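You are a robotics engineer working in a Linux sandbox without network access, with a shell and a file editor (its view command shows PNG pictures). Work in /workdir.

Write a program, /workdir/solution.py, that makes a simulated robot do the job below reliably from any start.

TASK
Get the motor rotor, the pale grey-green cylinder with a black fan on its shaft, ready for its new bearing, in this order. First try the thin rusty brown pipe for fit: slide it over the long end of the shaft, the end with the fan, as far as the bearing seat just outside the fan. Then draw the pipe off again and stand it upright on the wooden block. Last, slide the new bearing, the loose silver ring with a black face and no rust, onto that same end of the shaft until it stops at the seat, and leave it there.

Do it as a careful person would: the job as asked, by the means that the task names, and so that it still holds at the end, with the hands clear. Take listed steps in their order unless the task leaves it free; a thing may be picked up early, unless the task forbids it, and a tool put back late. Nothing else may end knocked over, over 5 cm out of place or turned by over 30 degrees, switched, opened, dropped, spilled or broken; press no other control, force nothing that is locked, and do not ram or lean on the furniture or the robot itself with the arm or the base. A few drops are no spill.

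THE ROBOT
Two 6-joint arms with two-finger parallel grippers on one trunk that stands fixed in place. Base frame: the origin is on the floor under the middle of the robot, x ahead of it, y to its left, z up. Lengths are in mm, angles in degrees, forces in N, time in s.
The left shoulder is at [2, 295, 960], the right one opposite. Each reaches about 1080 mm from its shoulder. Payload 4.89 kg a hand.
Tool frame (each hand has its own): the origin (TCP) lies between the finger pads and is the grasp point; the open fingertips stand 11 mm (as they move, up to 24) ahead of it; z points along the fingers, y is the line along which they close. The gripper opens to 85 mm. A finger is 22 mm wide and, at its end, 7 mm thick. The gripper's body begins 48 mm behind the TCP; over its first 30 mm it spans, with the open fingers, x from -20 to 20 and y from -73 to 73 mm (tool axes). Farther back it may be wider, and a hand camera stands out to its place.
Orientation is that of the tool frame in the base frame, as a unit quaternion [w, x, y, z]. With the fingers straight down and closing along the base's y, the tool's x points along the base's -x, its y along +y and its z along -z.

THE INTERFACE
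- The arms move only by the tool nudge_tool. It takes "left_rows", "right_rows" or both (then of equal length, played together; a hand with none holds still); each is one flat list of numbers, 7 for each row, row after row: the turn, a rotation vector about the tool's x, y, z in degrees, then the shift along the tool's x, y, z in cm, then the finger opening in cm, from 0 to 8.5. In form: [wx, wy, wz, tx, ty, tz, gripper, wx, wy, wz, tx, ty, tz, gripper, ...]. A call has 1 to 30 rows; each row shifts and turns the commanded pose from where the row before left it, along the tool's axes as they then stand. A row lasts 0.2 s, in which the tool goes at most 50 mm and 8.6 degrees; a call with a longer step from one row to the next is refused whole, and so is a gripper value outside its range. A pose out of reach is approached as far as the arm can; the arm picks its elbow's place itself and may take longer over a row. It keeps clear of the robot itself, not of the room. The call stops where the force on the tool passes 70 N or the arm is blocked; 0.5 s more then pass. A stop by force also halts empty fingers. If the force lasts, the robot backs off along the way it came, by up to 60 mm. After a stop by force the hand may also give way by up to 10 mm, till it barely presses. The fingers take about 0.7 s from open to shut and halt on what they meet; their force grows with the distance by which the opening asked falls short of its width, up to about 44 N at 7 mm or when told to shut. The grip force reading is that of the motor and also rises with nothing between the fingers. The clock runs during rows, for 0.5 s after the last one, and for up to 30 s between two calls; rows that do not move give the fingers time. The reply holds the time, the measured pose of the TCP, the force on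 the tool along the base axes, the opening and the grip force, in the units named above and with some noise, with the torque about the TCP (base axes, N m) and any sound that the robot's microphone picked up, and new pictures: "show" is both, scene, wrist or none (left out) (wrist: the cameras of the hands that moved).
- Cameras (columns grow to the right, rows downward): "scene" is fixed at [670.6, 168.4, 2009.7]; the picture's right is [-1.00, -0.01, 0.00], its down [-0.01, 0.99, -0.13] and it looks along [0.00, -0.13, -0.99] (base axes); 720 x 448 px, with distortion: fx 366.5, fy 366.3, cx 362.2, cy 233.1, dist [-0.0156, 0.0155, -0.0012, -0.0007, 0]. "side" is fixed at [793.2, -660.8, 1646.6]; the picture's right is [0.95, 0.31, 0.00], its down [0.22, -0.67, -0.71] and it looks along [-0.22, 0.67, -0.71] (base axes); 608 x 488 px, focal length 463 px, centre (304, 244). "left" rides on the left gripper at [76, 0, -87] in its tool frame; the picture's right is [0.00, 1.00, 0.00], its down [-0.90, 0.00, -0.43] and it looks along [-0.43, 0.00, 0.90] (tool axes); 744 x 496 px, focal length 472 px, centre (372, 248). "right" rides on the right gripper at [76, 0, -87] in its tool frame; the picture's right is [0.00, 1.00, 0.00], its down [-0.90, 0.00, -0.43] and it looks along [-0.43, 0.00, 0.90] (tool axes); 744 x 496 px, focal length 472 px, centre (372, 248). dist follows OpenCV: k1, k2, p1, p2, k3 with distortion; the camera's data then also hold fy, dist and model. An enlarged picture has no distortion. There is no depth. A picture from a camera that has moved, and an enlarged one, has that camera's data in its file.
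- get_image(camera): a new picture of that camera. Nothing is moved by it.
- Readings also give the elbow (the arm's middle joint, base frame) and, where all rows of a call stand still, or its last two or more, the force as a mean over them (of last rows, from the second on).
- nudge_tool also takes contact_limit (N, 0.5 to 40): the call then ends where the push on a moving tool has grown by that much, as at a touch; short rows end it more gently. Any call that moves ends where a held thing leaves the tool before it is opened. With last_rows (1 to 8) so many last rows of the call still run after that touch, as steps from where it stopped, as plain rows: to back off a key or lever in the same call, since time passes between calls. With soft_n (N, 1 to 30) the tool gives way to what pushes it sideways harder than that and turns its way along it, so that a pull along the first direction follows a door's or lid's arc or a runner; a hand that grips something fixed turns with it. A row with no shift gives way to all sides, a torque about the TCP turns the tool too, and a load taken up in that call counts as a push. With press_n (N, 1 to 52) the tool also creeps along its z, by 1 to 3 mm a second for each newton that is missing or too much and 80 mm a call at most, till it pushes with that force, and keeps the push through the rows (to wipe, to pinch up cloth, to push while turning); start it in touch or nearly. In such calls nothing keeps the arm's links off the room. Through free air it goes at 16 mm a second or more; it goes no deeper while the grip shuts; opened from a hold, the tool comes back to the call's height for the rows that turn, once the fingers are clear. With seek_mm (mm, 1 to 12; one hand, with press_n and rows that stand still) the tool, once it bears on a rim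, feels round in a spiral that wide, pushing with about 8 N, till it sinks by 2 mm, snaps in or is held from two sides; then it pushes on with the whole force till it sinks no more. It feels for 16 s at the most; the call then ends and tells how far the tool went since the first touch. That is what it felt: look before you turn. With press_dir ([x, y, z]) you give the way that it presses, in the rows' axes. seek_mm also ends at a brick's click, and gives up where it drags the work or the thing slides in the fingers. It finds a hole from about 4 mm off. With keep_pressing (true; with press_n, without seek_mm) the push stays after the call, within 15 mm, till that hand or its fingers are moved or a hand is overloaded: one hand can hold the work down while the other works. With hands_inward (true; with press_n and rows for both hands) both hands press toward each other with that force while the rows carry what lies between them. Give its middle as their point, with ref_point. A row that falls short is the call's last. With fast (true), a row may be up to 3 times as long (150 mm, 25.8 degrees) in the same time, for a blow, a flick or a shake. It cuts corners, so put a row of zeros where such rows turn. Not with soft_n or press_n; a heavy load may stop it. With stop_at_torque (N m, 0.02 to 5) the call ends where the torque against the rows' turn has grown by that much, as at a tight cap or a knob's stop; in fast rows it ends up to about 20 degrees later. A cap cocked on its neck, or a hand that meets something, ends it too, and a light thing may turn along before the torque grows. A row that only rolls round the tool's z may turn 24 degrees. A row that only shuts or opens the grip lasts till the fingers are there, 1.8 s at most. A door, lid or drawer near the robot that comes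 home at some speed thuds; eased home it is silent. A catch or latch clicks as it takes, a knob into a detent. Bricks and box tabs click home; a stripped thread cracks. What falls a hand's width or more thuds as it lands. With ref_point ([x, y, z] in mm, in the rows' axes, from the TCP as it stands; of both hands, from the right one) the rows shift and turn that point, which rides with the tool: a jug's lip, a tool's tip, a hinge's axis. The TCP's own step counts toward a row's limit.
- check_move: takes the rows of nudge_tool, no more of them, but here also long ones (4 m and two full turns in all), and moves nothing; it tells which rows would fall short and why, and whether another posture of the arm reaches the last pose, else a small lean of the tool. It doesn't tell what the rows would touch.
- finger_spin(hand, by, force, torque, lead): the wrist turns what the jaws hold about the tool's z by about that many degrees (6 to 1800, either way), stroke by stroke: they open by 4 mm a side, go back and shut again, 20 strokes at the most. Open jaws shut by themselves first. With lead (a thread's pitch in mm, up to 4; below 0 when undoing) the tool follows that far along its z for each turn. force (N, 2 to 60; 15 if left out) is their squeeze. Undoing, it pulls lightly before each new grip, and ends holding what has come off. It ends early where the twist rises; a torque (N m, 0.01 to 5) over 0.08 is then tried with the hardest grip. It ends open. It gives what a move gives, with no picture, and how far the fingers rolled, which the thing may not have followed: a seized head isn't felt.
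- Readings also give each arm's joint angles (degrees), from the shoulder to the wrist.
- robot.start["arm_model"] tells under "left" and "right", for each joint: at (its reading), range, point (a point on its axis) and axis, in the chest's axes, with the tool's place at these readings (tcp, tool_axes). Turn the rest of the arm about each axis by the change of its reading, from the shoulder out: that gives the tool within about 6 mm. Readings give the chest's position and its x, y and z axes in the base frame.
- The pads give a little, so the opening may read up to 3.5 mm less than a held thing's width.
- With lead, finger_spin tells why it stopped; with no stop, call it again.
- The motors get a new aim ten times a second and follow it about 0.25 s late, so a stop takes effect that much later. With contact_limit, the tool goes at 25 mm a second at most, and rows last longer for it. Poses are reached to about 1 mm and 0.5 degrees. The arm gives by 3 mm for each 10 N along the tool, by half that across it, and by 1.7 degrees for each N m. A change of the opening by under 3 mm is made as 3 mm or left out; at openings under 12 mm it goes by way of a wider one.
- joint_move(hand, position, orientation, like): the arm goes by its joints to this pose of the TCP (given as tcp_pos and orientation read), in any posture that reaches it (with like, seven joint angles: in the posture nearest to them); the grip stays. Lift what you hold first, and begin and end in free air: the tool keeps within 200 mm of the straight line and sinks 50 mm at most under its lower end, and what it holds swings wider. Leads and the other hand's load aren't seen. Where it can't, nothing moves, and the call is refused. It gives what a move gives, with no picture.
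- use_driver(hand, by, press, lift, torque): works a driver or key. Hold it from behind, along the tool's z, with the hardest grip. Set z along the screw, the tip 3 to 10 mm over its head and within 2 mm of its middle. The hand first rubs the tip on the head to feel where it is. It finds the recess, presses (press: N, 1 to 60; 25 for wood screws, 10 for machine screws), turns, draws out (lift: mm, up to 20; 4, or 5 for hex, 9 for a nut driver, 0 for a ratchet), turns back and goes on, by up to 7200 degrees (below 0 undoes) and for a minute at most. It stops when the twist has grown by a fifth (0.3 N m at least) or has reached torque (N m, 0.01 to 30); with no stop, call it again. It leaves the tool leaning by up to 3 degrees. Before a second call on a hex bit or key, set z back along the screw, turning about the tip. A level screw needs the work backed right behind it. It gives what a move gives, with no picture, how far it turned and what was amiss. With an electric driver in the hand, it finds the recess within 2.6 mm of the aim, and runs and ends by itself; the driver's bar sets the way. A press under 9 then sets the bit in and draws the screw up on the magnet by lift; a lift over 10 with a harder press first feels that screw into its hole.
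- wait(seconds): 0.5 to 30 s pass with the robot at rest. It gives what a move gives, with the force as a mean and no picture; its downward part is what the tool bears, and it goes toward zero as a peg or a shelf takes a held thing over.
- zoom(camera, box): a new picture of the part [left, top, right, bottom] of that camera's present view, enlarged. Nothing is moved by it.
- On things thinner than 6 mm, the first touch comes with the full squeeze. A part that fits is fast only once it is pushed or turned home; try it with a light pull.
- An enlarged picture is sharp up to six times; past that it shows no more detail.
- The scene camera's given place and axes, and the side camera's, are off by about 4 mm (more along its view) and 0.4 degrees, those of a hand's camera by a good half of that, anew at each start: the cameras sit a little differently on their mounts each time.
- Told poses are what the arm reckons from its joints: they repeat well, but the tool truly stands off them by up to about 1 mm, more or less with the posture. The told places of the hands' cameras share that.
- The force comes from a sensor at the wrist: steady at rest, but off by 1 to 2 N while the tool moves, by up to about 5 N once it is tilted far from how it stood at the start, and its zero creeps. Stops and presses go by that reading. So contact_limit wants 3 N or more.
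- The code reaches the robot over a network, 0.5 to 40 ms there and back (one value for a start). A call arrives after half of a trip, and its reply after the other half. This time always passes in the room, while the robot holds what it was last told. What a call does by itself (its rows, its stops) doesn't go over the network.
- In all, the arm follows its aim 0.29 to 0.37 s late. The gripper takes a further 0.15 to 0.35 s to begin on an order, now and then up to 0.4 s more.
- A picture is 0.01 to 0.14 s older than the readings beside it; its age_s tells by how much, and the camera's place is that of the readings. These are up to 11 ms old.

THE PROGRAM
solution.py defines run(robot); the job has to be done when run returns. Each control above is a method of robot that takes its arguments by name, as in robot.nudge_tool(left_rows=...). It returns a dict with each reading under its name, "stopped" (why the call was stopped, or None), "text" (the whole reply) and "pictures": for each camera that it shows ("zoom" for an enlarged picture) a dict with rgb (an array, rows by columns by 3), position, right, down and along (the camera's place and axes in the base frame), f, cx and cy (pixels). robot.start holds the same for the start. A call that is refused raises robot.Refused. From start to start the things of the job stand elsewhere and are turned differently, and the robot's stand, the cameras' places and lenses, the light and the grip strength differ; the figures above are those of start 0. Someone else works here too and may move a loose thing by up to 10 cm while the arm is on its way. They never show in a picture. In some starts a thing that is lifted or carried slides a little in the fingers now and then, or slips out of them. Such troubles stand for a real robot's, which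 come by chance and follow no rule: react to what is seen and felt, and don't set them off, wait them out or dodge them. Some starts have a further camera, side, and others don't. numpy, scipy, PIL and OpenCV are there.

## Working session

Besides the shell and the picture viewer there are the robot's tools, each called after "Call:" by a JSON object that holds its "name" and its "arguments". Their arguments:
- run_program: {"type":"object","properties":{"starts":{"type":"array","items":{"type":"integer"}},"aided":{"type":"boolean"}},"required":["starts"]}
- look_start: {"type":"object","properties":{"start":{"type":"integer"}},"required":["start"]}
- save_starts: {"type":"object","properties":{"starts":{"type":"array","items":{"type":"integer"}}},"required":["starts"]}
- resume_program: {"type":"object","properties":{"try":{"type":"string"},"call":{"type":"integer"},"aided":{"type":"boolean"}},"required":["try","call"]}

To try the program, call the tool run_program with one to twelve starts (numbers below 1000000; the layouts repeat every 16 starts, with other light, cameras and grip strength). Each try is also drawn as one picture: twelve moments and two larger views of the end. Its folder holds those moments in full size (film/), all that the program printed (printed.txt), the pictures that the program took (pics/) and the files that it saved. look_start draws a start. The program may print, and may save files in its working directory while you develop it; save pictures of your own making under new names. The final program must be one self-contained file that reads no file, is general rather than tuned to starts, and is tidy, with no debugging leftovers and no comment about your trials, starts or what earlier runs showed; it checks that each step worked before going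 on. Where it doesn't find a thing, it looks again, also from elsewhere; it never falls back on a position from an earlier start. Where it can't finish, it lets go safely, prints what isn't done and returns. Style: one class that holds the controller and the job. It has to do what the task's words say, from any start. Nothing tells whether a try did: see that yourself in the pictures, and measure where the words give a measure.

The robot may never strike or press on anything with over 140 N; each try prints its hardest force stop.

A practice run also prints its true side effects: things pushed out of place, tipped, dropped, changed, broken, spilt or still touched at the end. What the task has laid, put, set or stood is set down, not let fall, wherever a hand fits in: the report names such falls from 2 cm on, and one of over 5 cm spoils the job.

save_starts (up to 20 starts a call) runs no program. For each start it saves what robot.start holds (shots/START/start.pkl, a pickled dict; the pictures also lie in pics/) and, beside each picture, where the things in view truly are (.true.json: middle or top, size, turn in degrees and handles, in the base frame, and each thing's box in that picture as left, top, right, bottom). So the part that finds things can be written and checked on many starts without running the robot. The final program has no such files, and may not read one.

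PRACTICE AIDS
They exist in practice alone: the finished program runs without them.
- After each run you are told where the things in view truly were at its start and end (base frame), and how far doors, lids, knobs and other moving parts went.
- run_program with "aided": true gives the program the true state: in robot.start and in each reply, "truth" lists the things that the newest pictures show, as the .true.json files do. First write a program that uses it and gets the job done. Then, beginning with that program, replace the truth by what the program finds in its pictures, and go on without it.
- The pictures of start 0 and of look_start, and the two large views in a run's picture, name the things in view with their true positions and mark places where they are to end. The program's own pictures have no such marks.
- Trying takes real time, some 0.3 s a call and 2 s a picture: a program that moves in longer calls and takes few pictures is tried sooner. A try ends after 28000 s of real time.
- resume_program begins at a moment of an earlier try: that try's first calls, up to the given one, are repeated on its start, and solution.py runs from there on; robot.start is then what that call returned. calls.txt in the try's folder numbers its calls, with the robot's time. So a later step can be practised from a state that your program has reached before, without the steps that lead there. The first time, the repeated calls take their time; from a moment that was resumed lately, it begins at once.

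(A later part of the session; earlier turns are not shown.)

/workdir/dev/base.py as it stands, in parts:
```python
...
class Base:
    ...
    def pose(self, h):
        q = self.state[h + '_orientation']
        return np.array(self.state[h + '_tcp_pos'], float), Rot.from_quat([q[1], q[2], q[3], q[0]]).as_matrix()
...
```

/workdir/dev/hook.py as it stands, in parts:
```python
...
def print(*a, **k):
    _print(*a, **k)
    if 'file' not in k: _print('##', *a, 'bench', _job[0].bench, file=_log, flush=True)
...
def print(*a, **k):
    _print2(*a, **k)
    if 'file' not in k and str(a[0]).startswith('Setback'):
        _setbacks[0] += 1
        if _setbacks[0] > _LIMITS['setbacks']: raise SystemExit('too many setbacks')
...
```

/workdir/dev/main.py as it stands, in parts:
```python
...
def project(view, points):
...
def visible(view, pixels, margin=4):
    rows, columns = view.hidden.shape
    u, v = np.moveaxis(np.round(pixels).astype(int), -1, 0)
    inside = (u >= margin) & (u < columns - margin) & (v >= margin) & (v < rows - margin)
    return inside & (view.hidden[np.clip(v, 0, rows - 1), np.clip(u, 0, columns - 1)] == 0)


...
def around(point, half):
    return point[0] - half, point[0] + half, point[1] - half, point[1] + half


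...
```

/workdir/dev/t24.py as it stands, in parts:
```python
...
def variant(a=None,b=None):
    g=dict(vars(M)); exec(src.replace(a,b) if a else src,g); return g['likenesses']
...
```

```bash
cd /workdir; sed -n 420,800p dev/main.py
```

```text
def mount_of(picture):
    """How a hand's camera sits off its told place, from the wide open fingers in its picture."""
    view = view_of(picture)
    seen, support = fit(OPEN_FINGERS, view.pose @ inv(CAMERA), [view], (3, 3, 4, 0.01, 0.01, 0.15))
    return inv(CAMERA) @ inv(seen) @ view.pose if support > 0.3 else np.eye(4)


def plan_of(view, area, height, cell):
    """The view laid flat on a level plane: each cell's place, brightness and hues, and whether it is seen."""
    xs, ys = np.arange(area[0], area[1], cell), np.arange(area[2], area[3], cell)
    points = np.stack(np.broadcast_arrays(xs[:, None], ys, height), -1)
    pixels = project(view, points)
    span = cell * view.focal[0] / norm(points.mean((0, 1)) - view.pose[:3, 3])
    image = np.log(sample(cv2.GaussianBlur(view.rgb, (0, 0), max(0.4 * span, 0.3)), pixels) + 12)
    red, green, blue = np.moveaxis(image, -1, 0)
    return SimpleNamespace(points=points, image=np.dstack([image.mean(2), red - green, green - blue]),
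                           seen=visible(view, pixels, 1), span=span)


def around(point, half):
    return point[0] - half, point[0] + half, point[1] - half, point[1] + half


def agreement(views, height):
    """The share of the level plane at this height on which the grain of two views, apart along y, agrees."""
    plans = [plan_of(view, REACH, height, 3.0) for view in views]
    both = cv2.erode((plans[0].seen & plans[1].seen).astype(np.uint8), np.ones((15, 15))) > 0
    a, b = (np.gradient(plan.image[..., 0], axis=1) for plan in plans)
    ab, aa, bb = (cv2.GaussianBlur(product, (0, 0), 4) for product in (a * b, a * a, b * b))
    return (np.maximum(2 * ab / (aa + bb + 1e-5), 0)[both] ** 4).sum() / (both.sum() + 1000)


def blend(image, kernel):
    return cv2.filter2D(image, -1, kernel, borderType=cv2.BORDER_CONSTANT)


def covered(u, v, u0, u1, half):
    return np.hypot(u, v) < half if u0 == u1 else (u > u0) & (u < u1) & (np.abs(v) < half)


def likenesses(thing, view, area, level, count):
    """The frames on a level surface where the view looks most like the thing lying there, best first."""
    looks, gain = thing.looks, np.float32([1, 3, 3])
    plan = plan_of(view, area, level + looks.height, looks.cell)
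    if not plan.seen.any():
        return []
    image = (plan.image - np.median(plan.image[plan.seen], axis=0)) * gain * plan.seen[..., None]
    if thing is not BLOCK:
        image[image[..., 2] > 0.5] = 0  # yellow wood is mere ground to all the rest
    size = int(np.hypot(np.abs(looks.window[:2]).max(), looks.window[2]) / looks.cell) + 1
    x, y = np.mgrid[-size:size + 1, -size:size + 1] * looks.cell
    best, heading = np.full(plan.seen.shape, -1.0), np.zeros(plan.seen.shape)
    for turn in looks.turns:
        c, s = np.cos(np.radians(turn)), np.sin(np.radians(turn))
        u, v = x * c + y * s, y * c - x * s
        window = covered(u, v, *looks.window).astype(np.float32)
        window /= window.sum()
        model = np.zeros((*u.shape, 3), np.float32)
        for *patch, colour in looks.patches:
            model[covered(u, v, *patch)] = colour * gain
        model = cv2.GaussianBlur(model, (0, 0), max(0.5, 0.7 / plan.span))
        model -= (model * window[..., None]).sum((0, 1))
        common = sum(blend(image[..., k], model[..., k] * window) for k in range(3))
        varied = blend((image ** 2).sum(2), window) - (blend(image, window) ** 2).sum(2)
        expected = ((model ** 2).sum(2) * window).sum()
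        score = common / np.sqrt((varied + 0.15 * expected) * expected) * plan.seen
        heading[score > best] = turn
        best = np.maximum(best, score)
    frames = []
    while len(frames) < count and best.max() > 0.3:
        at = np.unravel_index(best.argmax(), best.shape)
        frames.append(step_of(plan.points[at] - looks.height * UP, (0, 0, heading[at])))
        best[norm(plan.points - plan.points[at], axis=-1) < 60] = -1
    return frames


class RotorJob:
    """The controller and the job. One hand works at a time; a step that fails raises RuntimeError."""

    def __init__(self, robot):
        self.robot = robot
        self.reading = robot.start
        self.arms = {hand: arm_of(robot.start, hand) for hand in PARK}
        self.mounts = {hand: mount_of(robot.start['pictures'][hand]) for hand in PARK}
        self.opening = dict.fromkeys(PARK, WIDE_OPEN)
        self.hand = 'left'
        self.part = None  # what the working hand holds
        self.held = None  # that part's pose in the tool frame
        self.aim = np.zeros(2)  # where that part is steered, across the shaft's measured axis
        self.places = {}  # each thing's pose as last known
        self.sources = {}  # the tool's pose where each part was taken off the bench
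        self.bumps = []  # points where the fingers met something unknown
        self.bench = None
        self.overview = None
        self.random = np.random.default_rng(0)

    # Moving

    def tool(self):
        w, x, y, z = self.reading[self.hand + '_orientation']
        return pose_of(self.reading[self.hand + '_tcp_pos'], Rotation.from_quat([x, y, z, w]).as_matrix())

    def joints(self, hand):
        return np.array(self.reading[hand + '_joint angles'])[self.arms[hand].moving]

    def width(self):
        return self.reading[self.hand + '_width']

    def follow(self, path, **options):
        """Lead the tool through the poses; returns whether it was stopped on the way."""
        last = self.tool()
        for first in range(0, len(path), 30):
            rows = []
            for pose in path[first:first + 30]:
                shift, turn = difference(last, pose)
                rows += [*turn, *shift / 10, self.opening[self.hand] / 10]
                last = pose
            self.reading = self.robot.nudge_tool(**{self.hand + '_rows': [float(v) for v in rows]}, **options)
            self.check_hold()
            if self.reading['stopped']:
                return True
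        return False

    def check_hold(self):
        if self.part is None:
            return
        self.places[self.part.name] = self.tool() @ self.held
        if self.width() < self.part.width - 5:
            part, self.part = self.part, None
            raise RuntimeError(f'the {part.name} has left the fingers')

    def move(self, goal):
        if self.follow(line(self.tool(), goal, 20.0)):
            raise RuntimeError('the hand was stopped on its way')

    def feel(self, goal, stride, limit=4.0):
        """Go straight and slowly toward the goal; returns whether something was touched."""
        return self.follow(line(self.tool(), goal, stride), contact_limit=limit)

    def set_fingers(self, opening):
        self.opening[self.hand] = opening
        self.follow([self.tool()])

    def rest(self):
        self.reading = self.robot.wait(seconds=0.6)
        self.check_hold()

    def gap(self, balls, ignore):
        """How far the balls, rows of centre and radius, are from the known things and from the bumps."""
        gaps = [gap_to(thing, self.places[thing.name], balls[:, :3]) for thing in THINGS
                if thing.name in self.places and all(thing is not other for other in ignore)]
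        gaps += [norm(balls[:, :3] - bump, axis=1) for bump in self.bumps]
        return min(((gap - balls[:, 3]).min() for gap in gaps), default=np.inf)

    def room(self, hand, joints, ignore=None):
        """How far the arm, its hand and its load are from the bench and from the things on it."""
        tool, points, _ = forward(self.arms[hand], joints)
        links = np.c_[np.linspace(points[2:5], points[3:6], 5).reshape(-1, 3), np.full(15, 60.0)]
        if self.part is None or self.part is ignore:
            width, load = self.opening[hand] if ignore is None else ignore.width + LEEWAY, np.zeros((0, 4))
        else:
            width, load = self.part.width, balls_of(self.part, tool @ self.held)
        balls = np.vstack([links, hand_balls(width, tool)])
        lowest = np.r_[balls[:, 2] - balls[:, 3], load[:, 2]].min()
        return lowest - self.bench, self.gap(np.vstack([balls, load]), [ignore, self.part])

    def strain(self, hand, tool, ignore=None, near=None):
        """How awkward a pose is for this hand; infinite where it is out of reach or has no room."""
        arm = self.arms[hand]
        joints = inverse(arm, tool, arm.at) if tool[2, 2] < -0.2 else None
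        if joints is None:
            return np.inf
        height, gap = self.room(hand, joints, ignore)
        if height < -1 or gap < 1:
            return np.inf
        outward = unit((tool[:3, 3] - arm.points[0]) * [1, 1, 0])
        excess = [(60 - joints[2]) / 30, (abs(joints[4] - 90) - 35) / 25, (abs(joints[5]) - 140) / 20,
                  (40 - gap) / 20, -2 * tool[:3, 2] @ outward]
        swing = np.abs(joints - (self.joints(hand) if near is None else near)).sum()
        return (np.maximum(excess, 0) ** 2).sum() + 4 * tool[2, 2] + swing / 400

    def choose(self, hand, options, stations, ignore=None, near=None):
        """The option whose stations, a list of tool poses, suit the hand best, or None."""
        costs = [max(self.strain(hand, tool, ignore, near) for tool in stations(option)) for option in options]
        return options[np.argmin(costs)] if min(costs, default=np.inf) < np.inf else None

    def pivot(self):
        """The point that a way is laid for, in the tool frame: the leading end of the load, or the TCP."""
        return np.zeros(3) if self.part is None else self.held[:3, 3]

    def crossing(self, start, end, lean, bow):
        """A path that turns the tool as the joints would, or None where it lacks reach or room.

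        Midway the tool leans outward, which lengthens the arm's reach; toward its end the path bows to the robot.
        """
        arm = self.arms[self.hand]
        first, last = inverse(arm, start, self.joints(self.hand), 8.0), inverse(arm, end, arm.at)
        if first is None or last is None:
            return None
        here, there = carry(start, self.pivot()), carry(end, self.pivot())
        outward = unit(((here + there) / 2 - arm.points[0]) * [1, 1, 0])

        def pose_at(t):
            turned = step_of(turn=np.cross(outward, UP) * lean * np.sin(np.pi * t))
            turned = turned @ forward(arm, first + t * (last - first))[0]
            place = here + t * (there - here) - outward * bow * np.sin(np.pi * t ** 2)
            return pose_of(place, turned[:3, :3]) @ pose_of(-self.pivot())

        swing = sum(norm(difference(pose_at(t), pose_at(t + 0.2))[1]) for t in np.linspace(0, 0.8, 5))
        path, joints = [], first
        for t in np.linspace(0, 1, int(max(norm(there - here) / 22, swing / 6.5)) + 2):
            path.append(pose_at(t))
            joints = inverse(arm, path[-1], joints, 8.0 * (1 - t))
            if joints is None or min(np.subtract(self.room(self.hand, joints), (30, 12))) < 0:
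                return None
        return path

    def route(self, start, goal):
        """Poses that lead up, across as low as there is room, and down to the goal, or None."""
        heights = [carry(pose, self.pivot())[2] for pose in (start, goal)]
        manners = [(0, 0), (30, 0)] + [(0, 20), (0, 40)] * (self.part is not None)
        for level in min(heights) + np.r_[0:100:10, 100:350:25]:
            ends = [raised(pose, max(level - height, 0)) for pose, height in zip((start, goal), heights)]
            for lean, bow in manners:
                path = self.crossing(*ends, lean, bow)
                if path:
                    return [start, *path, goal]
        return None

    def travel(self, goal):
        """Go to the goal by a free way, slowly with a load; only the empty hand may go round by its parking place."""
        poses = self.route(self.tool(), goal)
        if poses is None and self.part is None and goal is not PARK[self.hand]:
            self.park()
            poses = self.route(self.tool(), goal)
        if poses is None:
            raise RuntimeError('there is no free way for the hand')
        stride = 30.0 if self.part is None else 16.0
        stopped = self.follow([pose for start, end in zip(poses, poses[1:]) for pose in line(start, end, stride)])
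        shift, turn = difference(self.tool(), goal)
        if stopped or norm(shift) > 8 or norm(turn) > 3:
            raise RuntimeError('the hand did not get where it was sent')

    def back_away(self):
        """Draw a low hand back along its fingers, as far as the arm does so with ease."""
        goals = [backed(self.tool(), distance) for distance in (70, 50, 30)]
        goals = [goal for goal in goals if inverse(self.arms[self.hand], goal, self.joints(self.hand)) is not None]
        if goals and self.tool()[2, 3] < self.bench + 180:
            self.feel(goals[0], 5.0, 12.0)

    def park(self):
        if norm(difference(self.tool(), PARK[self.hand])[0]) > 10:
            self.travel(PARK[self.hand])

    def use(self, hand):
        if hand != self.hand:
            self.park()
            self.hand = hand

    # Seeing

    def view(self, box=None):
        """A picture from the working hand's camera, enlarged if a box is given, with its fingers masked."""
        if box is None:
            self.rest()
            picture = self.robot.get_image(camera=self.hand)['pictures'][self.hand]
        else:
            picture = self.robot.zoom(camera=self.hand, box=box)['pictures']['zoom']
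        view = view_of(picture, self.mounts[self.hand])
        hide_fingers(view, self.tool(), self.width())
        return view

    def enlarged(self, view, points):
        """A new picture of the part of the view that holds the points."""
        size = np.array(view.hidden.shape[::-1])
        pixels = project(view, points)
        low, high = np.clip([pixels.min(0) - 15, pixels.max(0) + 15], 0, size)
        half = size * np.clip(((high - low) / size).max(), 0.25, 0.9) / 2
        middle = np.clip((low + high) / 2, half, size - half)
        return self.view([int(v) for v in (*(middle - half), *(middle + half))])

    def measure_bench(self):
        """Find the bench's height as the level on which two pictures from above agree."""
        self.bench = min(self.reading[hand + '_tcp_pos'][2] for hand in PARK) - 150
        self.use('right')
        for ahead in (540, 640):
            views = []
            for side in (-320, -140):
                self.travel(pose_of((ahead, side, PARK['right'][2, 3])) @ DOWNWARD)
                views.append(self.view())
            heights = np.arange(600.0, self.bench, 6.0)
            for spread in (np.arange(-6.0, 6.1, 0.75), 0):
                scores = [agreement(views, height) for height in heights]
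                heights = heights[np.argmax(scores)] + spread
            if max(scores) > 0.02:
                self.bench = float(heights)
                return
        raise RuntimeError('the bench was not found')

    def fixed_view(self, camera):
        return view_of(self.robot.get_image(camera=camera)['pictures'][camera])

    def fixed_views(self):
        yield self.overview
        self.park()
        yield from (self.fixed_view(camera) for camera in ('scene', 'side') if camera in self.robot.start['pictures'])

    def leads(self, thing):
        """Points to look at for the thing, each with the side to look from.

        First comes where it last was, then what the fixed cameras suggest, then the whole bench.
        """
        if thing.name in self.places:
            for side in (UP, self.places[thing.name][:3, 2]):
                yield middle_of(thing, self.places[thing.name]), side
        for view in self.fixed_views():
            for frame in likenesses(thing, view, REACH, self.bench, 3):
                yield middle_of(thing, frame @ thing.rests[0]), UP
        for y in np.arange(REACH[2] + 150, REACH[3], 200):
            for x in (700, 900):
                yield np.array([x, y, self.bench]), UP

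    def look_at(self, point, side):
        """A view of the point from above and from that side, each time another, or None if no hand gets one."""
        aim = pose_of(-carry(CAMERA, 330 * unit((0, -0.17, 1))))
        headings = rolled(DOWNWARD @ step_of(turn=(0, 0, self.random.uniform(0, 45))), 45)
        options = [pose_of(point) @ heading @ step_of(turn=(0, pitch, 0)) @ aim
                   for heading in headings for pitch in (0, -20)]
        options = [tool for tool in options if unit((tool @ CAMERA)[:3, 3] - point) @ side > 0.5]
        for hand in hands_for(point):
            tool = self.choose(hand, options, lambda option: [option])
            if tool is not None:
                self.use(hand)
                self.opening[hand] = WIDE_OPEN
                self.travel(tool)
                return self.view()
        return None

    def guesses(self, thing, view, point):
        """Poses that the view suggests for the thing near the point, each with its doubt."""
        block, loose = self.places.get('block'), np.maximum(thing.doubt, (4, 4, 4, 5, 4, 0))
        for frame in likenesses(thing, view, around(point, 220), self.bench, 2):
            yield from ((frame @ rest, thing.doubt) for rest in thing.rests)
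            ray = (view.pose - frame)[:3, 3]
            for lift, pitch in thing.props if block is not None and norm((frame - block)[:2, 3]) < 140 else ():
                propped = pose_of(ray * lift / ray[2]) @ frame @ step_of(turn=(0, pitch, 0))
                yield from ((propped @ rest, loose) for rest in thing.rests)
        if thing.name in self.places:
            last = self.places[thing.name]
            yield last, loose
            if thing.props and block is not None and norm((last - block)[:2, 3]) < 60:
                yield raised(last, (block - last)[2, 3]), loose

    def recognise(self, thing, view, point):
        """The likeliest pose of the thing near the point and its support, or None for the pose."""
        fits = [(*fit(thing, guess, [view], doubt), doubt) for guess, doubt in self.guesses(thing, view, point)]
        pose, support, _ = max(fits, key=lambda result: result[1], default=(None, 0, None))
        if support < 0.4:
            return None, 0
        close = self.enlarged(view, carry(pose, extent_of(thing)))
        return max((fit(thing, guess, [close], np.multiply(doubt, 0.4))
                    for guess, share, doubt in fits if share > support - 0.2), key=lambda result: result[1])

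    def find(self, thing):
        """Look for the thing with an empty hand, twice where a first look leaves doubt; returns its pose."""
        visited = []
        for point, side in self.leads(thing):
            if any(norm(point - earlier) < 50 and side @ whence > 0.8 for earlier, whence in visited):
                continue
            visited.append((point, side))
            for last_look in (False, True):
                view = self.look_at(point, side)
                pose, support = (None, 0) if view is None else self.recognise(thing, view, point)
                if pose is None:
                    break
                off_centre, point = norm((middle_of(thing, pose) - point)[:2]) > 70, middle_of(thing, pose)
                if support > 0.55 and (last_look or not off_centre):
                    self.places[thing.name] = pose
                    return pose
        raise RuntimeError(f'the {thing.name} was not found')
```

```bash
cd /workdir; sed -n 800,1200p dev/main.py; cat dev/hook.py dev/inject.py dev/mk.sh
```

```text
        raise RuntimeError(f'the {thing.name} was not found')

    def confirm(self, thing, views, doubt, need=0.5):
        """Correct the thing's known pose from views that should show it there."""
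        pose, support = fit(thing, self.places[thing.name], views, doubt)
        if support < need:
            raise RuntimeError(f'the {thing.name} is not seen where it should be')
        self.places[thing.name] = pose
        return pose

    def measure_hold(self, view):
        """Take the held part's pose in the fingers from the view."""
        part, guess = self.part, self.tool() @ self.held
        near, far = (fit(part, guess, [view], np.multiply(part.play, (1, k, k, k, 1, 1))) for k in (1, 4))
        pose, support = far if far[1] > near[1] + 0.04 else near
        if support < 0.5:
            raise RuntimeError(f'the {part.name} does not sit well in the fingers')
        self.held = inv(self.tool()) @ pose

    # Taking and leaving

    def overhung(self, part, place):
        """Whether another thing is in the way of lifting the part from this pose, unless it is on the shaft."""
        balls = np.vstack([balls_of(part, raised(place, height)) for height in (20, 45, 70)])
        return self.gap(balls, [part]) < 1 and not self.on_shaft(place)

    def grasp_for(self, part, place, hands, grips, rise=45):
        """The first hand and grip with reach and room for the part at this pose, and the pose rolled to suit."""
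        for hand, grip in product(hands, grips) if not (rise and self.overhung(part, place)) else ():
            arm = self.arms[hand]
            at_work = inverse(arm, self.places['rotor'] @ inv(grip), arm.at) if hand == 'right' else None
            tool = self.choose(hand, [pose @ inv(grip) for pose in rolled(place, 7.5)],
                               lambda tool: [tool, backed(tool, 60), raised(tool, rise)], part, at_work)
            if tool is not None:
                return hand, grip, tool @ grip
        return None

    def grasp(self, part, hand, grip, place):
        """Look at the part from close by and shut the fingers on it."""
        self.use(hand)
        self.opening[hand], self.places[part.name] = part.width + LEEWAY, place
        self.travel(backed(place @ inv(grip), 60))
        if not self.close_on(part, self.confirm(part, [self.view()], part.doubt) @ inv(grip)):
            self.set_fingers(part.width + LEEWAY)
            self.bumps += list(carry(self.tool(), fingertips(self.width())))
            raise RuntimeError(f'the fingers did not get round the {part.name}')
        self.part, self.held = part, grip

    def close_on(self, part, tool):
        """Feel the way to the tool pose and shut the fingers; returns whether they hold the part.

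        Near the bench they touch it first, so as to just clear it as they shut.
        """
        lowest = carry(tool, fingertips(part.width))[:, 2].min()
        lying = lowest < self.bench + 8
        above = raised(tool, 6 * lying)
        self.move(backed(above, 45))
        if self.feel(above, 4.0):
            return False
        if lying:
            met = self.feel(raised(tool, -20), 1.5)
            touched = carry(self.tool(), fingertips(self.width()))[:, 2].min()
            if not met or abs(touched - self.bench) > 7:
                return False
            self.sources[part.name] = raised(tool, touched + 1.5 - lowest)
            self.move(self.sources[part.name])
        self.set_fingers(0.0)
        return -3 < self.width() - part.width < 6

    def drag_clear(self, part, hands):
        """Drag the part a little, toward the rotor's near side if it can, to where it can be lifted."""
        pinch = self.grasp_for(part, self.places[part.name], hands, part.grips + part.pinches, rise=0)
        if pinch is None:
            self.bumps = []
            raise RuntimeError(f'the {part.name} is out of reach')
        self.grasp(part, *pinch)
        tool, aim = self.tool(), self.beside_rotor(-130)[:3, 3]
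        drags = [length * heading[:3, 0] for length in (25, 50, 80) for heading in rolled(np.eye(4), 30)]
        drags.sort(key=lambda drag: norm(drag) + 0.7 * norm(tool[:3, 3] + drag - aim))
        for grip, drag in product(part.grips, drags):
            way = [pose_of(drag * share + 3 * UP) @ tool for share in (0.4, 0.7, 1.0)]
            if (all(self.strain(self.hand, pose) < np.inf for pose in way)
                    and self.grasp_for(part, pose_of(drag) @ tool @ self.held, hands, [grip])):
                self.feel(pose_of(drag) @ tool, 4.0, 6.0)
                break
        self.let_go()

    def pick(self, part, hands, grips):
        """Lift the part from its known place, or take it off the shaft."""
        for _ in range(3):
            plan = self.grasp_for(part, self.places[part.name], hands, grips)
            if plan is not None:
                break
            self.drag_clear(part, hands)
            self.find(part)
        else:
            raise RuntimeError(f'the {part.name} is hemmed in')
        self.grasp(part, *plan)
        self.bumps = []
        if self.on_shaft(self.places[part.name]):
            self.draw_off()
        else:
            self.move(raised(self.tool(), 45))
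        self.measure_hold(self.view())
        return plan[1]

    def let_go(self):
        width, self.part = self.part.width, None
        self.set_fingers(width + 6)
        self.set_fingers(width + LEEWAY)
        self.back_away()

    def footing_for(self, place, support):
        """The held part's pose, rolled to where the working hand best sets it down there, or None."""
        def stations(option):
            tool = raised(option, 4) @ inv(self.held)
            return [tool, raised(tool, 45), backed(tool, 70)]
        return self.choose(self.hand, rolled(place), stations, support)

    def set_down(self, place, support=None):
        """Bring the held part to rest at this pose, by touch."""
        part, footing = self.part, self.footing_for(place, support)
        if footing is None:
            raise RuntimeError(f'there is no way to set the {part.name} down')
        self.travel(raised(footing, 25) @ inv(self.held))
        self.measure_hold(self.view())
        self.move(raised(footing, 16) @ inv(self.held))
        touched = self.feel(raised(footing, -12) @ inv(self.held), 1.5)
        if not touched or self.places[part.name][2, 3] > footing[2, 3] + 12:
            raise RuntimeError(f'the {part.name} found no footing where it should')
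        self.places[part.name][2, 3] = footing[2, 3]
        self.let_go()

    def put_back(self):
        """Lay the held part down by touch, where it was taken from or beside that if the spot is taken."""
        if self.on_shaft(self.places[self.part.name]):
            self.draw_off()
        source = self.sources[self.part.name]
        spots = [pose_of((0, shift, 0)) @ source for shift in (0, 60, -60, 120, -120)]
        spot = next((spot for spot in spots if self.strain(self.hand, raised(spot, 10)) < np.inf), None)
        if spot is None:
            raise RuntimeError(f'there is no room to lay the {self.part.name} down')
        self.travel(raised(spot, 60))
        if not self.feel(raised(spot, -10), 2.0) or self.tool()[2, 3] > spot[2, 3] + 20:
            raise RuntimeError(f'the {self.part.name} did not come to rest on the bench')
        self.let_go()

    def beside_rotor(self, station):
        """A frame on the bench at the rotor's near side, its x along the shaft."""
        rotor = self.places['rotor']
        across = unit(np.cross(UP, rotor[:3, 2]))
        spot = carry(rotor, (0, 0, station)) - 125 * np.sign(across @ rotor[:3, 3]) * across
        return frame_of((*spot[:2], self.bench), UP, across)

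    def handy_place(self):
        """A pose on bare bench beside the rotor, from which the right hand can take the held part."""
        part, view = self.part, self.fixed_view('scene')
        spots = [self.beside_rotor(station) for station in range(-130, -400, -40)]
        spots.sort(key=lambda spot: plan_of(view, around(spot[:, 3], 35), self.bench, 5.0).image[..., 0].std() > 0.1)
        for place in (spot @ part.rests[0] for spot in spots):
            if self.grasp_for(part, place, ['right'], part.grips[:1]) and self.footing_for(place, None) is not None:
                return place
        raise RuntimeError(f'there is no handy place for the {part.name}')

    def take(self, part):
        """Get the part from its known place into the right hand, in the grip that is fit for the shaft."""
        grip = self.pick(part, hands_for(self.places[part.name][:3, 3]), part.grips)
        if self.hand == 'left' or grip is not part.grips[0]:
            self.set_down(self.handy_place())
            self.pick(part, ['right'], part.grips[:1])

    def empty_hand(self):
        if self.part is None:
            self.back_away()
        else:
            self.put_back()

    # Work on the shaft

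    def mouth(self, tool=None):
        """The middle of the held part's leading end, in the rotor's frame."""
        return (inv(self.places['rotor']) @ (self.tool() if tool is None else tool) @ self.held)[:3, 3]

    def on_shaft(self, place):
        mouth = carry(inv(self.places['rotor']), place[:3, 3])
        return norm(mouth[:2]) < 15 and 3 * SHOULDER < mouth[2] < CLEAR

    def at_shaft(self, offset):
        """The tool pose that holds the part in line with the shaft, its mouth at this offset from the seat."""
        return self.places['rotor'] @ pose_of(offset) @ inv(self.held)

    def slide(self, station, stride, limit=4.0):
        """Move the part along the shaft to the station; returns whether it was held up before."""
        return self.feel(self.at_shaft((*self.aim, station)), stride, limit)

    def slide_home(self, station):
        """Slide on, slowly from near the station where a stop is due, till the stop holds."""
        self.slide(station + 6, 2.5)
        for _ in range(6):
            before = self.mouth()[2]
            if not self.slide(station + SHOULDER - 8, 1.2):
                raise RuntimeError('no stop was met on the shaft')
            if self.mouth()[2] > before - 0.7:
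                return

    def draw_off(self):
        for _ in range(4):
            way = self.places['rotor'][:3, 2] * (CLEAR + 5 - self.mouth()[2])
            if not self.feel(pose_of(way) @ self.tool(), 4.0, 7.0):
                return
        part = self.part
        self.let_go()
        raise RuntimeError(f'the {part.name} does not come off the shaft')

    def carry_level(self, goal):
        """Carry a part that would roll if it fell on its edge flat, and tip it only at the goal."""
        if self.part is BEARING:
            flat = pose_of(carry(goal, self.pivot()), (self.tool() @ self.held)[:3, :3])
            ready = inverse(self.arms['right'], goal, self.joints('right'))
            waiting = self.choose('right', [pose @ inv(self.held) for pose in rolled(flat)], lambda tool: [tool],
                                  near=ready)
            if waiting is not None:
                self.travel(waiting)
        self.travel(goal)

    def bring_to_shaft(self):
        """Hold the part before the shaft's tip and measure both from there."""
        perch = self.part.perch
        sight = (0, perch, CLEAR - 4)
        rotor = self.choose('right', rolled(self.places['rotor']), lambda option: [
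            option @ pose_of(offset) @ inv(self.held)
            for offset in ((0, 0, 0), (0, 60, CLEAR), (0, perch, CLEAR))], ROTOR)
        if rotor is None:
            raise RuntimeError('the shaft is out of reach')
        self.places['rotor'] = rotor
        self.carry_level(self.at_shaft((0, perch, CLEAR + 12)))
        self.feel(self.at_shaft(sight), 4.0)
        view = self.view()
        self.measure_hold(view)
        close = self.enlarged(view, carry(rotor, np.vstack([SHAFT_END, sight])))
        views = [without(each, self.part, self.tool() @ self.held) for each in (view, close)]
        self.confirm(ROTOR, views, (2, 2, 1, 0.1, 0.3, 0), 0.4)

    def pass_step(self):
        """Try offsets round the measured axis, likeliest first, till the part's mouth goes over the shaft's step."""
        possible = 0.6 * self.random.standard_t(4, (1200, 2))
        self.aim = np.zeros(2)
        self.move(self.at_shaft((0, 0, CLEAR)))
        if self.slide(STEP + 5, 2.5):
            raise RuntimeError(f'the {self.part.name} met the tip of the shaft')
        for _ in range(12):
            self.slide(STEP - 10, 1.2)
            touched, mouth = self.tool(), self.mouth()
            if mouth[2] < STEP - 6:
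                return
            self.slide(mouth[2] + 4, 3.0, 7.0)
            self.measure_hold(self.view())
            possible = possible[norm(possible - self.mouth(touched)[:2], axis=1) > 0.55]
            self.aim += possible[(cdist(possible, possible) < 0.55).sum(1).argmax()] - mouth[:2]
            self.slide(mouth[2] + 4, 3.0)
        raise RuntimeError(f'the {self.part.name} does not go over the step of the shaft')

    def slide_on(self, part):
        """Take the part and slide it along the shaft till it stops."""
        self.find(ROTOR)
        self.find(part)
        self.take(part)
        self.bring_to_shaft()
        self.pass_step()
        self.slide_home(0)

    def push_home(self):
        """Push the released bearing against its seat with the fingertips, and feel that it is there."""
        self.held, self.aim, face = BEARING.grips[0], np.zeros(2), extent_of(BEARING)[:, 2].max()
        self.opening[self.hand] = ASTRIDE
        self.move(self.at_shaft((0, 0, CLEAR)))
        self.slide_home(face)
        if self.mouth()[2] > face + 2.5:
            raise RuntimeError('the bearing is not at its seat')
        self.places['bearing'] = self.places['rotor']
        self.back_away()

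    # The job

    def survey(self):
        self.measure_bench()
        self.park()
        self.overview = self.fixed_view('scene')

    def try_pipe(self):
        self.find(BLOCK)
        self.slide_on(PIPE)
        self.measure_hold(self.view())
        if self.mouth()[2] > 3.5:
            raise RuntimeError('the pipe stuck before the seat')

    def pipe_stands(self):
        pipe = inv(self.find(BLOCK)) @ self.find(PIPE)
        return pipe[2, 2] > 0.99 and np.abs(pipe[:2, 3]).max() < 33 and abs(pipe[2, 3]) < 10

    def stand_pipe(self):
        if self.part is PIPE:
            self.draw_off()
        elif self.pipe_stands():
            return
        else:
            self.take(PIPE)
        top = self.places['block'][:3, 3]
        aside = carry(inv(self.places['rotor']), top) * [1, 1, 0]
        self.set_down(pose_of(top + 8 * unit(self.places['rotor'][:3, :3] @ aside * [1, 1, 0])), BLOCK)
        if self.confirm(PIPE, [self.view()], (2, 2, 2, 1.5, 1.5, 0))[2, 2] < 0.99:
            raise RuntimeError('the pipe does not stand upright')

    def fit_bearing(self):
        self.slide_on(BEARING)
        self.let_go()
        self.push_home()
        self.confirm(BEARING, [self.view()], (1.5, 1.5, 2, 2, 2, 0), 0.35)

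    def attempt(self, step, tries=8):
        """Carry out a step, beginning it anew with an empty hand when it fails; returns whether it worked."""
        for count in range(tries):
            try:
                if count:
                    self.empty_hand()
                step()
                return True
            except (RuntimeError, self.robot.Refused) as trouble:
                print(f'Setback: {trouble}.')
        return False

    def withdraw(self):
        self.empty_hand()
        self.opening[self.hand] = WIDE_OPEN
        self.park()

    def run(self):
        steps = [(self.survey, 'surveying the bench'),
                 (self.try_pipe, 'trying the pipe on the shaft'),
                 (self.stand_pipe, 'standing the pipe on the block'),
                 (self.fit_bearing, 'sliding the bearing to its seat'),
                 (self.stand_pipe, 'seeing that the pipe still stands')]
        while steps and self.attempt(steps[0][0]):
            print(f'Done: {steps.pop(0)[1]}.')
        if not self.attempt(self.withdraw, 3):
            steps.append((self.withdraw, 'taking the hands away'))
        for _, work in steps:
            print(f'Not done: {work}.')


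def run(robot):
    RotorJob(robot).run()


# ---- development hook
import pickle as _pickle, sys as _sys, time as _time
np.set_printoptions(precision=2, suppress=True, linewidth=170)
_log = open('log.txt', 'w'); _n = [0]; _job = [None]; _LIMITS = dict(setbacks=9, looks=40)
def _say(*a): print(*a, file=_log, flush=True)
def _stack():
    f = _sys._getframe(2); out = []
    while f:
        if f.f_code.co_name in RotorJob.__dict__ and f.f_code.co_name not in ('run', 'attempt'): out.append(f.f_code.co_name)
        f = f.f_back
    return '<'.join(out[:3])
_fit = fit
def fit(thing, guess, views, doubt):
    pose, support = _fit(thing, guess, views, doubt)
    name = getattr(thing, 'name', 'fingers'); where = _stack(); job = _job[0]
    _n[0] += 1
    _say(f'  fit{_n[0]:03d} {name} {where} s={support:.2f} at', pose[:3, 3].round(1), 'z', pose[:3, 2].round(3).tolist(), 'moved', np.concatenate(difference(guess, pose))[:5])
    if job is not None:
        small = [dict(vars(v), rgb=cv2.imencode('.png', v.rgb.astype(np.uint8))[1], hidden=cv2.imencode('.png', v.hidden)[1]) for v in views]
        _pickle.dump(dict(name=name, where=where, guess=guess, views=small, doubt=doubt, pose=pose, support=support, tool=job.tool(), held=job.held, width=job.width(), hand=job.hand, mount=job.mounts[job.hand], places=dict(job.places)), open(f'fit{_n[0]:03d}.pkl', 'wb'))
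    return pose, support
_follow = RotorJob.follow
def follow(self, path, **options):
    try:
        return _follow(self, path, **options)
    finally:
        r = self.reading; h = self.hand
        extra = f' mouth {self.mouth()}' if self.held is not None and 'rotor' in self.places and norm(self.mouth()) < 80 else ''
        _say(f"{r['clock']:6.1f} {h[0]} {_stack()} n={len(path)} at {r[h + '_tcp_pos']} F={r[h + '_force']} w={r[h + '_width']} q={self.joints(h).round().astype(int).tolist()}{extra}", 'STOP ' + r['stopped'][:60] if r['stopped'] else '')
RotorJob.follow = follow
_init = RotorJob.__init__
def init(self, robot):
    _init(self, robot); _job[0] = self
RotorJob.__init__ = init
_print = print
def print(*a, **k):
    _print(*a, **k)
    if 'file' not in k: _print('##', *a, 'bench', _job[0].bench, file=_log, flush=True)
_lik = likenesses
def likenesses(thing, view, area, level, count):
    out = _lik(thing, view, area, level, count); _say('  like', thing.name, [f[:2, 3].round().tolist() for f in out]); return out
_attempt = RotorJob.attempt
_setbacks = [0]
_print2 = print
def print(*a, **k):
    _print2(*a, **k)
    if 'file' not in k and str(a[0]).startswith('Setback'):
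        _setbacks[0] += 1
        if _setbacks[0] > _LIMITS['setbacks']: raise SystemExit('too many setbacks')
_look = RotorJob.look_at; _looks = [0]
def look_at(self, *a):
    _looks[0] += 1
    if _looks[0] > _LIMITS['looks']: raise SystemExit('too many looks')
    return _look(self, *a)
RotorJob.look_at = look_at
_empty = RotorJob.empty_hand
def empty_hand(self):
    _pickle.dump({k: v for k, v in vars(self).items() if k not in ('robot', 'reading')} | dict(start={k: v for k, v in self.robot.start.items()}, clock=self.reading['clock']), open(f'state{_setbacks[0]}.pkl', 'wb'))
    return _empty(self)
RotorJob.empty_hand = empty_hand


# ---- fault injection (aided runs): opens the fingers at a random loaded row, a few times a start
_NAMES = {'pipe': 'steel drift pipe', 'bearing': 'new bearing'}
_LIMITS.update(setbacks=14, looks=48)
class _Robot:
    def __init__(s, robot):
        s.r = robot; s.start = robot.start; s.Refused = robot.Refused
        s.rng = np.random.default_rng(int(robot.start['pictures']['left']['rgb'].sum()))
        s.left = dict(_DROPS); s.count = 0; s.due = None; s.watch = None; s.truth = {}
    def __getattr__(s, k): return getattr(s.r, k)
    def get_image(s, **k):
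        r = s.r.get_image(**k); job = _job[0]
        for t in r.get('truth') or []:
            s.truth[t['name']] = t
            if s.watch and t['name'] == _NAMES[s.watch]:
                c = np.array(t['centre']) - job.places['rotor'][:3, 3] * [1, 1, 0] - [0, 0, 860]
                print('LIES', s.watch, c.round(), 'tilt', t.get('tilt'), 'yaw', t.get('yaw')); s.watch = None
        return r
    def nudge_tool(s, **k):
        job = _job[0]; rows = k.get('right_rows'); where = _stack()
        f = _sys._getframe(1); names = []
        while f: names.append(f.f_code.co_name); f = f.f_back
        if rows is None or job.part is None or 'drag_clear' in names:
            s.count, s.due = 0, None
            return s.r.nudge_tool(**k)
        n, name = len(rows) // 7, job.part.name
        weight = 0.3 if 'contact_limit' in k else 1.0
        if s.due is None:
            span = (45 if 'stand_pipe' in names and 'take' in names else 105) if name == 'pipe' else 65
            s.due = s.rng.uniform(4, span) if s.left[name] > 0 else 1e9
        if s.count + n * weight < s.due:
            s.count += n * weight
            return s.r.nudge_tool(**k)
        at = max(int((s.due - s.count) / weight) - 1, 0); s.left[name] -= 1
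        rows = list(rows[:7 * (at + 3)])
        for i in range(at, len(rows) // 7): rows[7 * i + 6] = (job.part.width + 8) / 10
        k['right_rows'] = rows; r = s.r.nudge_tool(**k); s.r.wait(seconds=1.0)
        r = s.r.nudge_tool(right_rows=[0.0] * 7); job.reading = r
        c = middle_of(job.part, job.tool() @ job.held) - job.places['rotor'][:3, 3] * [1, 1, 0] - [0, 0, 860]
        print('INJECT', name, where, f'row {at}/{n} at', c.round(), 'up %.2f' % (job.tool() @ job.held)[2, 2], 'width', job.width()); s.watch = name
        return r
_find = RotorJob.find
def find(self, thing):
    pose = _find(self, thing); t = self.robot.truth.get(_NAMES.get(thing.name))
    if t and norm(middle_of(thing, pose) - t['centre']) > 5: print('OFF', thing.name, (middle_of(thing, pose) - t['centre']).round())
    return pose
RotorJob.find = find
_drag = RotorJob.drag_clear
def drag_clear(self, part, hands):
    a = middle_of(part, self.places[part.name]); _drag(self, part, hands); print('DRAGGED', (middle_of(part, self.places[part.name]) - a).round())
RotorJob.drag_clear = drag_clear
def run(robot):
    RotorJob(_Robot(robot)).run()
_DROPS = dict(pipe=2, bearing=2)
#!/bin/sh
cd /workdir
case "$1" in
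final) cp dev/main.py solution.py;;
inject) cat dev/main.py dev/hook.py dev/inject.py > solution.py;;
*) cat dev/main.py dev/hook.py > solution.py;;
esac
python3 -m py_compile solution.py && wc -l solution.py
```

```bash
cd /workdir; dev/mk.sh final; cat dev/t22.py dev/t23.py dev/t24.py dev/edlib.py dev/sf.py; ls -la /tmp/views.pkl; ls runs | tail -30
```

```text
1151 solution.py
# collect first-look views of recognise, with the best fit as label
import sys,re; sys.path.insert(0,'/workdir/dev')
from dbg import *
out=[]
for run in sorted(glob.glob('/workdir/runs/01[5-9]_start*')):
    groups=[]; cur=None
    for l in open(run+'/log.txt'):
        m=re.match(r'  fit(\d+) (\w+) recognise\S* s=(\S+)',l)
        if l.startswith('  like'): cur=[]; groups.append(cur)
        elif m and cur is not None: cur.append((int(m[1]),m[2],float(m[3])))
        elif not m: cur=None
    for g in groups:
        if g and g[0][1] in ('pipe','bearing'):
            best=max(g,key=lambda x:x[2]); out.append((run,g[0][1],g[0][0],best[0],best[2]))
pickle.dump(out,open('/tmp/views.pkl','wb'))
for name in ('pipe','bearing'): print(name,len([o for o in out if o[1]==name]),np.histogram([o[4] for o in out if o[1]==name],np.arange(0,1.01,0.1))[0])
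import sys; sys.path.insert(0,'/workdir/dev')
import main as M
from dbg import *
V=[o for o in load('/tmp/views.pkl') if o[1]=='pipe' and o[4]>=0.5]
for run,name,first,best,s in V:
    d=loadfit(f'{run}/fit{best:03d}.pkl'); v=loadfit(f'{run}/fit{first:03d}.pkl').views[0]
    eye=M.carry(np.linalg.inv(d.pose),v.pose[:3,3]); a=np.arctan2(eye[1],eye[0])
    pts=np.array([[[12*np.cos(a+k),12*np.sin(a+k),z] for k in np.linspace(-1,1,7)] for z in np.linspace(5,130,25)])
    px=M.project(v,M.carry(d.pose,pts)); ok=M.visible(v,px)
    L=np.log(M.sample(v.rgb,px)[ok]+12).mean(0)-np.median(np.log(v.rgb[v.hidden==0]+12),0)
    e=M.edges_in(d.views[0],M.PIPE,d.pose)
    print(run[-11:],best,s,M.middle_of(M.PIPE,d.pose).round(),'%.2f'%d.pose[2,2],'col %.2f %.3f %.3f'%(L.mean(),L[0]-L[1],L[1]-L[2]))
import sys,inspect; sys.path.insert(0,'/workdir/dev')
import main as M
from dbg import *
from t18 import unpack
src=inspect.getsource(M.likenesses).replace("frames.append(step_of(plan.points[at] - looks.height * UP, (0, 0, heading[at])))","frames.append((step_of(plan.points[at] - looks.height * UP, (0, 0, heading[at])),best[at]))")
def variant(a=None,b=None):
    g=dict(vars(M)); exec(src.replace(a,b) if a else src,g); return g['likenesses']
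cases=[]
for run,name,first,best,s in load('/tmp/views.pkl'):
    if name!='pipe': continue
    v=loadfit(f'{run}/fit{first:03d}.pkl').views[0]; d=loadfit(f'{run}/fit{best:03d}.pkl'); c=M.middle_of(M.PIPE,d.pose)
    if run.endswith('017_start1') and 44<=first<340: c=np.array([702,-302,910.]); 
    elif s<0.66 or abs(d.pose[2,2])>0.8: continue
    cases.append((run[-11:]+':%d'%first,v,c))
for f in sorted(glob.glob('/workdir/runs/016_start*/drop_pipe.pkl')):
    d=load(f)
    if d['truth'] and d['truth'][0]['centre'][2]>800:
        c=np.array(d['truth'][0]['centre']); cases.append(('scene'+f[23:26],unpack(d['scene']),c)); cases.append(('drop'+f[23:26],unpack(d['views'][1]),c))
for n in range(0,56,3):
    st=load(f'/workdir/shots/{n}/start.pkl'); import kin; w=kin.world_of(n); M.plan_of=kin._plan
    cases.append((f'shot{n}',M.view_of(st['pictures']['scene']),M.middle_of(M.PIPE,w['pipe'])))
if __name__=='__main__':
  fs=[variant("> 0.5] = 0","> 99] = 0"),variant(),variant("> 0.5] = 0","> 0.7] = 0")]
  for tag,v,c in cases:
    px=M.project(v,c); vis=M.visible(v,px[None])[0]; row=[]
    ray=c-v.pose[:3,3]; g=c+ray*(872-c[2])/ray[2]
    area=M.REACH if tag[:2] in('sc','sh') else M.around(v.pose[:3,3]+v.pose[:3,2]*330,260)
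    for f in fs:
        r=f(M.PIPE,v,area,860,3); t=[s for p,s in r if np.linalg.norm(p[:2,3]-g[:2])<20]; o=[s for p,s in r if np.linalg.norm(p[:2,3]-g[:2])>=20]
        row.append((max(t,default=0),max(o,default=0)))
    if (vis and min(a-b for a,b in row)<0.1) or (not vis and max(b for a,b in row)>0.45): print(tag,'' if vis else 'absent',' | '.join('%.2f %.2f'%x for x in row))
  print(len(cases))
s=open('/workdir/dev/main.py').read()
def rep(a,b,n=1):
    global s
    assert s.count(a)==n,(s.count(a),a)
    s=s.replace(a,b)
def between(a,b,new):
    global s
    i=s.index(a); j=s.index(b,i); s=s[:i]+new+s[j:]
def save(): open('/workdir/dev/main.py','w').write(s)
# usage: sf.py RUN n n n ... [cols=3] [w=500] [crop=1] [gain=1] : overlay saved fits
import sys,glob; sys.path.insert(0,'/workdir/dev')
import main as M
from dbg import *
opt=dict(cols=3,w=500,crop=1,gain=1.0); ims=[]; a=[]
for x in sys.argv[1:]:
    if '=' in x: k,v=x.split('='); opt[k]=type(opt[k])(v)
    else: a.append(x)
run=a[0]
for n in a[1:]:
    if ':' in n: run,n=n.split(':')
    d=loadfit(f"/workdir/runs/{run}/fit{int(n):03d}.pkl"); th={t.name:t for t in M.THINGS}[d.name]
    for v in d.views: ims.append(show(M,th,d.pose,v,(opt['w'],opt['w']*2//3),opt['crop'],opt['gain'],f'{run}:{n} {d.where[:25]} {d.support:.2f}'))
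grid(ims,opt['cols'])
-rw-r--r-- 1 agent agent 5954 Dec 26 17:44 /tmp/views.pkl
013_start8
014_start8
015_start10
015_start11
015_start12
015_start13
015_start14
015_start15
015_start16
015_start9
016_start0
016_start1
016_start10
016_start11
016_start15
016_start16
016_start2
016_start4
016_start5
016_start6
016_start7
016_start8
017_start0
017_start1
017_start2
017_start3
017_start4
017_start5
017_start6
017_start8
```

```bash
cd /workdir; export OMP_NUM_THREADS=1; python3 dev/sf.py 017_start1 44 53 85 crop=0 w=600; cat dev/dbg.py; cat dev/t18.py | head -30
```

```text
import pickle, json, glob, os, cv2, numpy as np
from scipy.spatial.transform import Rotation
np.set_printoptions(precision=2, suppress=True, linewidth=170)
def load(f): return pickle.load(open(f,'rb'))
def loadpic(f):
    p=json.load(open(f[:-4]+'.json')); p['rgb']=cv2.imread(f)[:,:,::-1]; return p
def tool_of(st,h='right'):
    q=st[h+'_orientation']; T=np.eye(4); T[:3,:3]=Rotation.from_quat([*q[1:],q[0]]).as_matrix(); T[:3,3]=st[h+'_tcp_pos']; return T
def vec(T): return np.r_[T[:3,3],Rotation.from_matrix(T[:3,:3]).as_rotvec(degrees=True)]
def overlay(item,k=1,crop=True,size=(744,496),gain=1.0):
    view,e,off,con,w=item
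    im=np.clip(view.rgb[:,:,::-1]*gain,0,255).astype(np.uint8); im[view.hidden>0]//=2
    lo=np.array([0,0]); hi=np.array(im.shape[1::-1])
    if crop:
        lo=np.maximum(e.pixels.min(0)-15,0).astype(int); hi=np.minimum(e.pixels.max(0)+15,hi).astype(int)
    im=im[lo[1]:hi[1],lo[0]:hi[0]]; k=min(size[0]/im.shape[1],size[1]/im.shape[0])
    im=cv2.resize(im,None,fx=k,fy=k,interpolation=cv2.INTER_CUBIC)
    noise=np.hypot(0.5,0.12*e.scale)
    for p,o,c,n in zip(e.pixels,off,con,noise):
        q=((p+0.5-lo)*k-0.5)*16
        cv2.circle(im,tuple(q.astype(int)),20,(0,255,0) if c>0.3 and abs(o)<1.5*n else (0,0,255),-1,cv2.LINE_AA,4)
    c=np.zeros((size[1],size[0],3),np.uint8); c[:im.shape[0],:im.shape[1]]=im[:size[1],:size[0]]; return c
def grid(ims,cols,f='/tmp/m.png'):
    ims=list(ims)
    while len(ims)%cols: ims.append(np.zeros_like(ims[0]))
    cv2.imwrite(f,np.vstack([np.hstack(ims[i:i+cols]) for i in range(0,len(ims),cols)]))
def byid(log):
    out={}
    for view,e,off,con,w in log:
        for i in np.unique(e.id):
            m=(e.id==i)&(con>0.3)
            out.setdefault(int(i),[]).append('%5.2f(%2d/%2d)'%(np.median((off/e.scale)[m]) if m.any() else np.nan,m.sum(),(e.id==i).sum()))
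    for i in sorted(out): print('   ',i,' '.join(out[i]))
from types import SimpleNamespace
def loadfit(f):
    d=load(f); d['views']=[SimpleNamespace(**dict(v,rgb=cv2.imdecode(v['rgb'],1).astype(np.float32),hidden=cv2.imdecode(v['hidden'],0))) for v in d['views']]; return SimpleNamespace(**d)
def show(M,thing,pose,view,size=(744,496),crop=True,gain=1.0,text=''):
    e=M.edges_in(view,thing,pose)
    im=np.clip(view.rgb[:,:,::-1]*gain,0,255).astype(np.uint8); im[view.hidden>0]//=2
    lo=np.array([0,0]); hi=np.array(im.shape[1::-1])
    if crop and len(e.pixels)>4:
        lo=np.maximum(e.pixels.min(0)-20,0).astype(int); hi=np.minimum(e.pixels.max(0)+20,hi).astype(int)
    im=im[lo[1]:hi[1],lo[0]:hi[0]]; k=min(size[0]/im.shape[1],size[1]/im.shape[0])
    im=cv2.resize(im,None,fx=k,fy=k,interpolation=cv2.INTER_CUBIC)
    if len(e.pixels)>4:
        off,con=M.edge_offsets(view,e,1.5*e.noise)
        for p,o,c,n in zip(e.pixels,off,con,e.noise):
            q=((p+0.5-lo)*k-0.5)*16
            cv2.circle(im,tuple(q.astype(int)),20,(0,255,0) if c>0.3 and abs(o)<1.5*n else (0,0,255),-1,cv2.LINE_AA,4)
    c=np.zeros((size[1],size[0],3),np.uint8); c[:im.shape[0],:im.shape[1]]=im[:size[1],:size[0]]
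    cv2.putText(c,text,(4,14),0,0.5,(0,255,255),1,cv2.LINE_AA); return c
import sys; sys.path.insert(0,'/workdir/dev')
import main as M
from dbg import *
def unpack(v): return SimpleNamespace(**dict(v,rgb=cv2.imdecode(v['rgb'],1).astype(np.float32),hidden=cv2.imdecode(v['hidden'],0)))
if __name__=='__main__':
    ims=[]
    for s,name,ks in ((1,'pipe',(0,1)),(6,'pipe',(0,1)),(8,'pipe',(1,)),(0,'bearing',(1,))):
        d=load(f'/workdir/runs/016_start{s}/drop_{name}.pkl'); print(s,d['truth'])
        for k in ks:
            if k<len(d['views']): ims.append(cv2.resize(unpack(d['views'][k]).rgb[:,:,::-1].astype(np.uint8),(500,333)))
    grid(ims,3)
```

View /tmp/m.png

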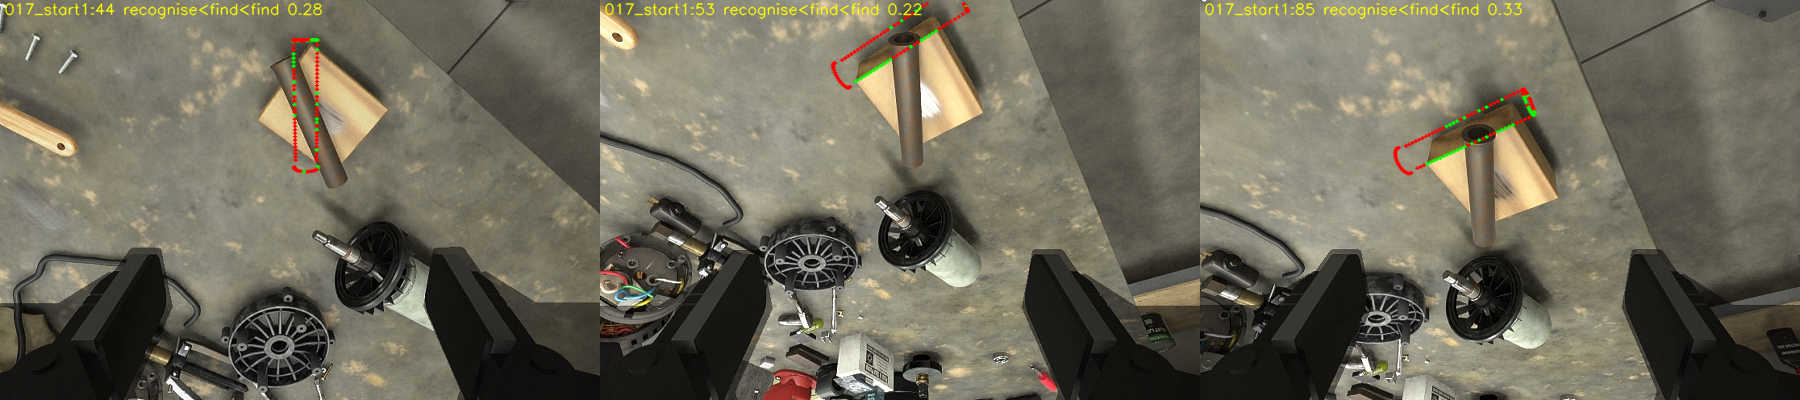

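```bash
cd /workdir/dev; export OMP_NUM_THREADS=1; cat > t25.py <<'EOF'
from t24 import *
A="image[image[..., 2] > 0.5] = 0"
fs=[variant(),
 variant(A,A+"; image[...,0]=np.clip(image[...,0],-0.7,0.2)"),
 variant(A,"image[(image[..., 2] > 0.5)|(image[...,0]>0.3)] = 0"),
 variant(A,"image[(image[..., 2] > 0.4)|(image[...,0]>0.15)|(image[...,0]<-1.0)] = 0"),
 variant(A,"image[(image[..., 2] > 0.5)|(image[...,0]>0.3)|(image[...,0]<-1.0)] = 0"),
]
tot=np.zeros((len(fs),2))
for tag,v,c in cases:
    px=M.project(v,c); vis=M.visible(v,px[None])[0]; row=[]
    ray=c-v.pose[:3,3]; g=c+ray*(872-c[2])/ray[2]
    area=M.REACH if tag[:2] in('sc','sh') else M.around(v.pose[:3,3]+v.pose[:3,2]*330,260)
    for f in fs:
        r=f(M.PIPE,v,area,860,3); t=[s for p,s in r if np.linalg.norm(p[:2,3]-g[:2])<25]; o=[s for p,s in r if np.linalg.norm(p[:2,3]-g[:2])>=25]
        row.append((max(t,default=0),max(o,default=0)))
    if vis: tot+=row
    if (vis and min(a-b for a,b in row)<0.1) or (not vis and max(b for a,b in row)>0.45): print(tag,'' if vis else 'absent',' | '.join('%.2f %.2f'%x for x in row))
print(len(cases),tot/len(cases))
EOF
time python3 t25.py
```

```text
Still running in the background as job /tmp/bash_jobs.1000/94525bccc422 (pid 5882).
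```

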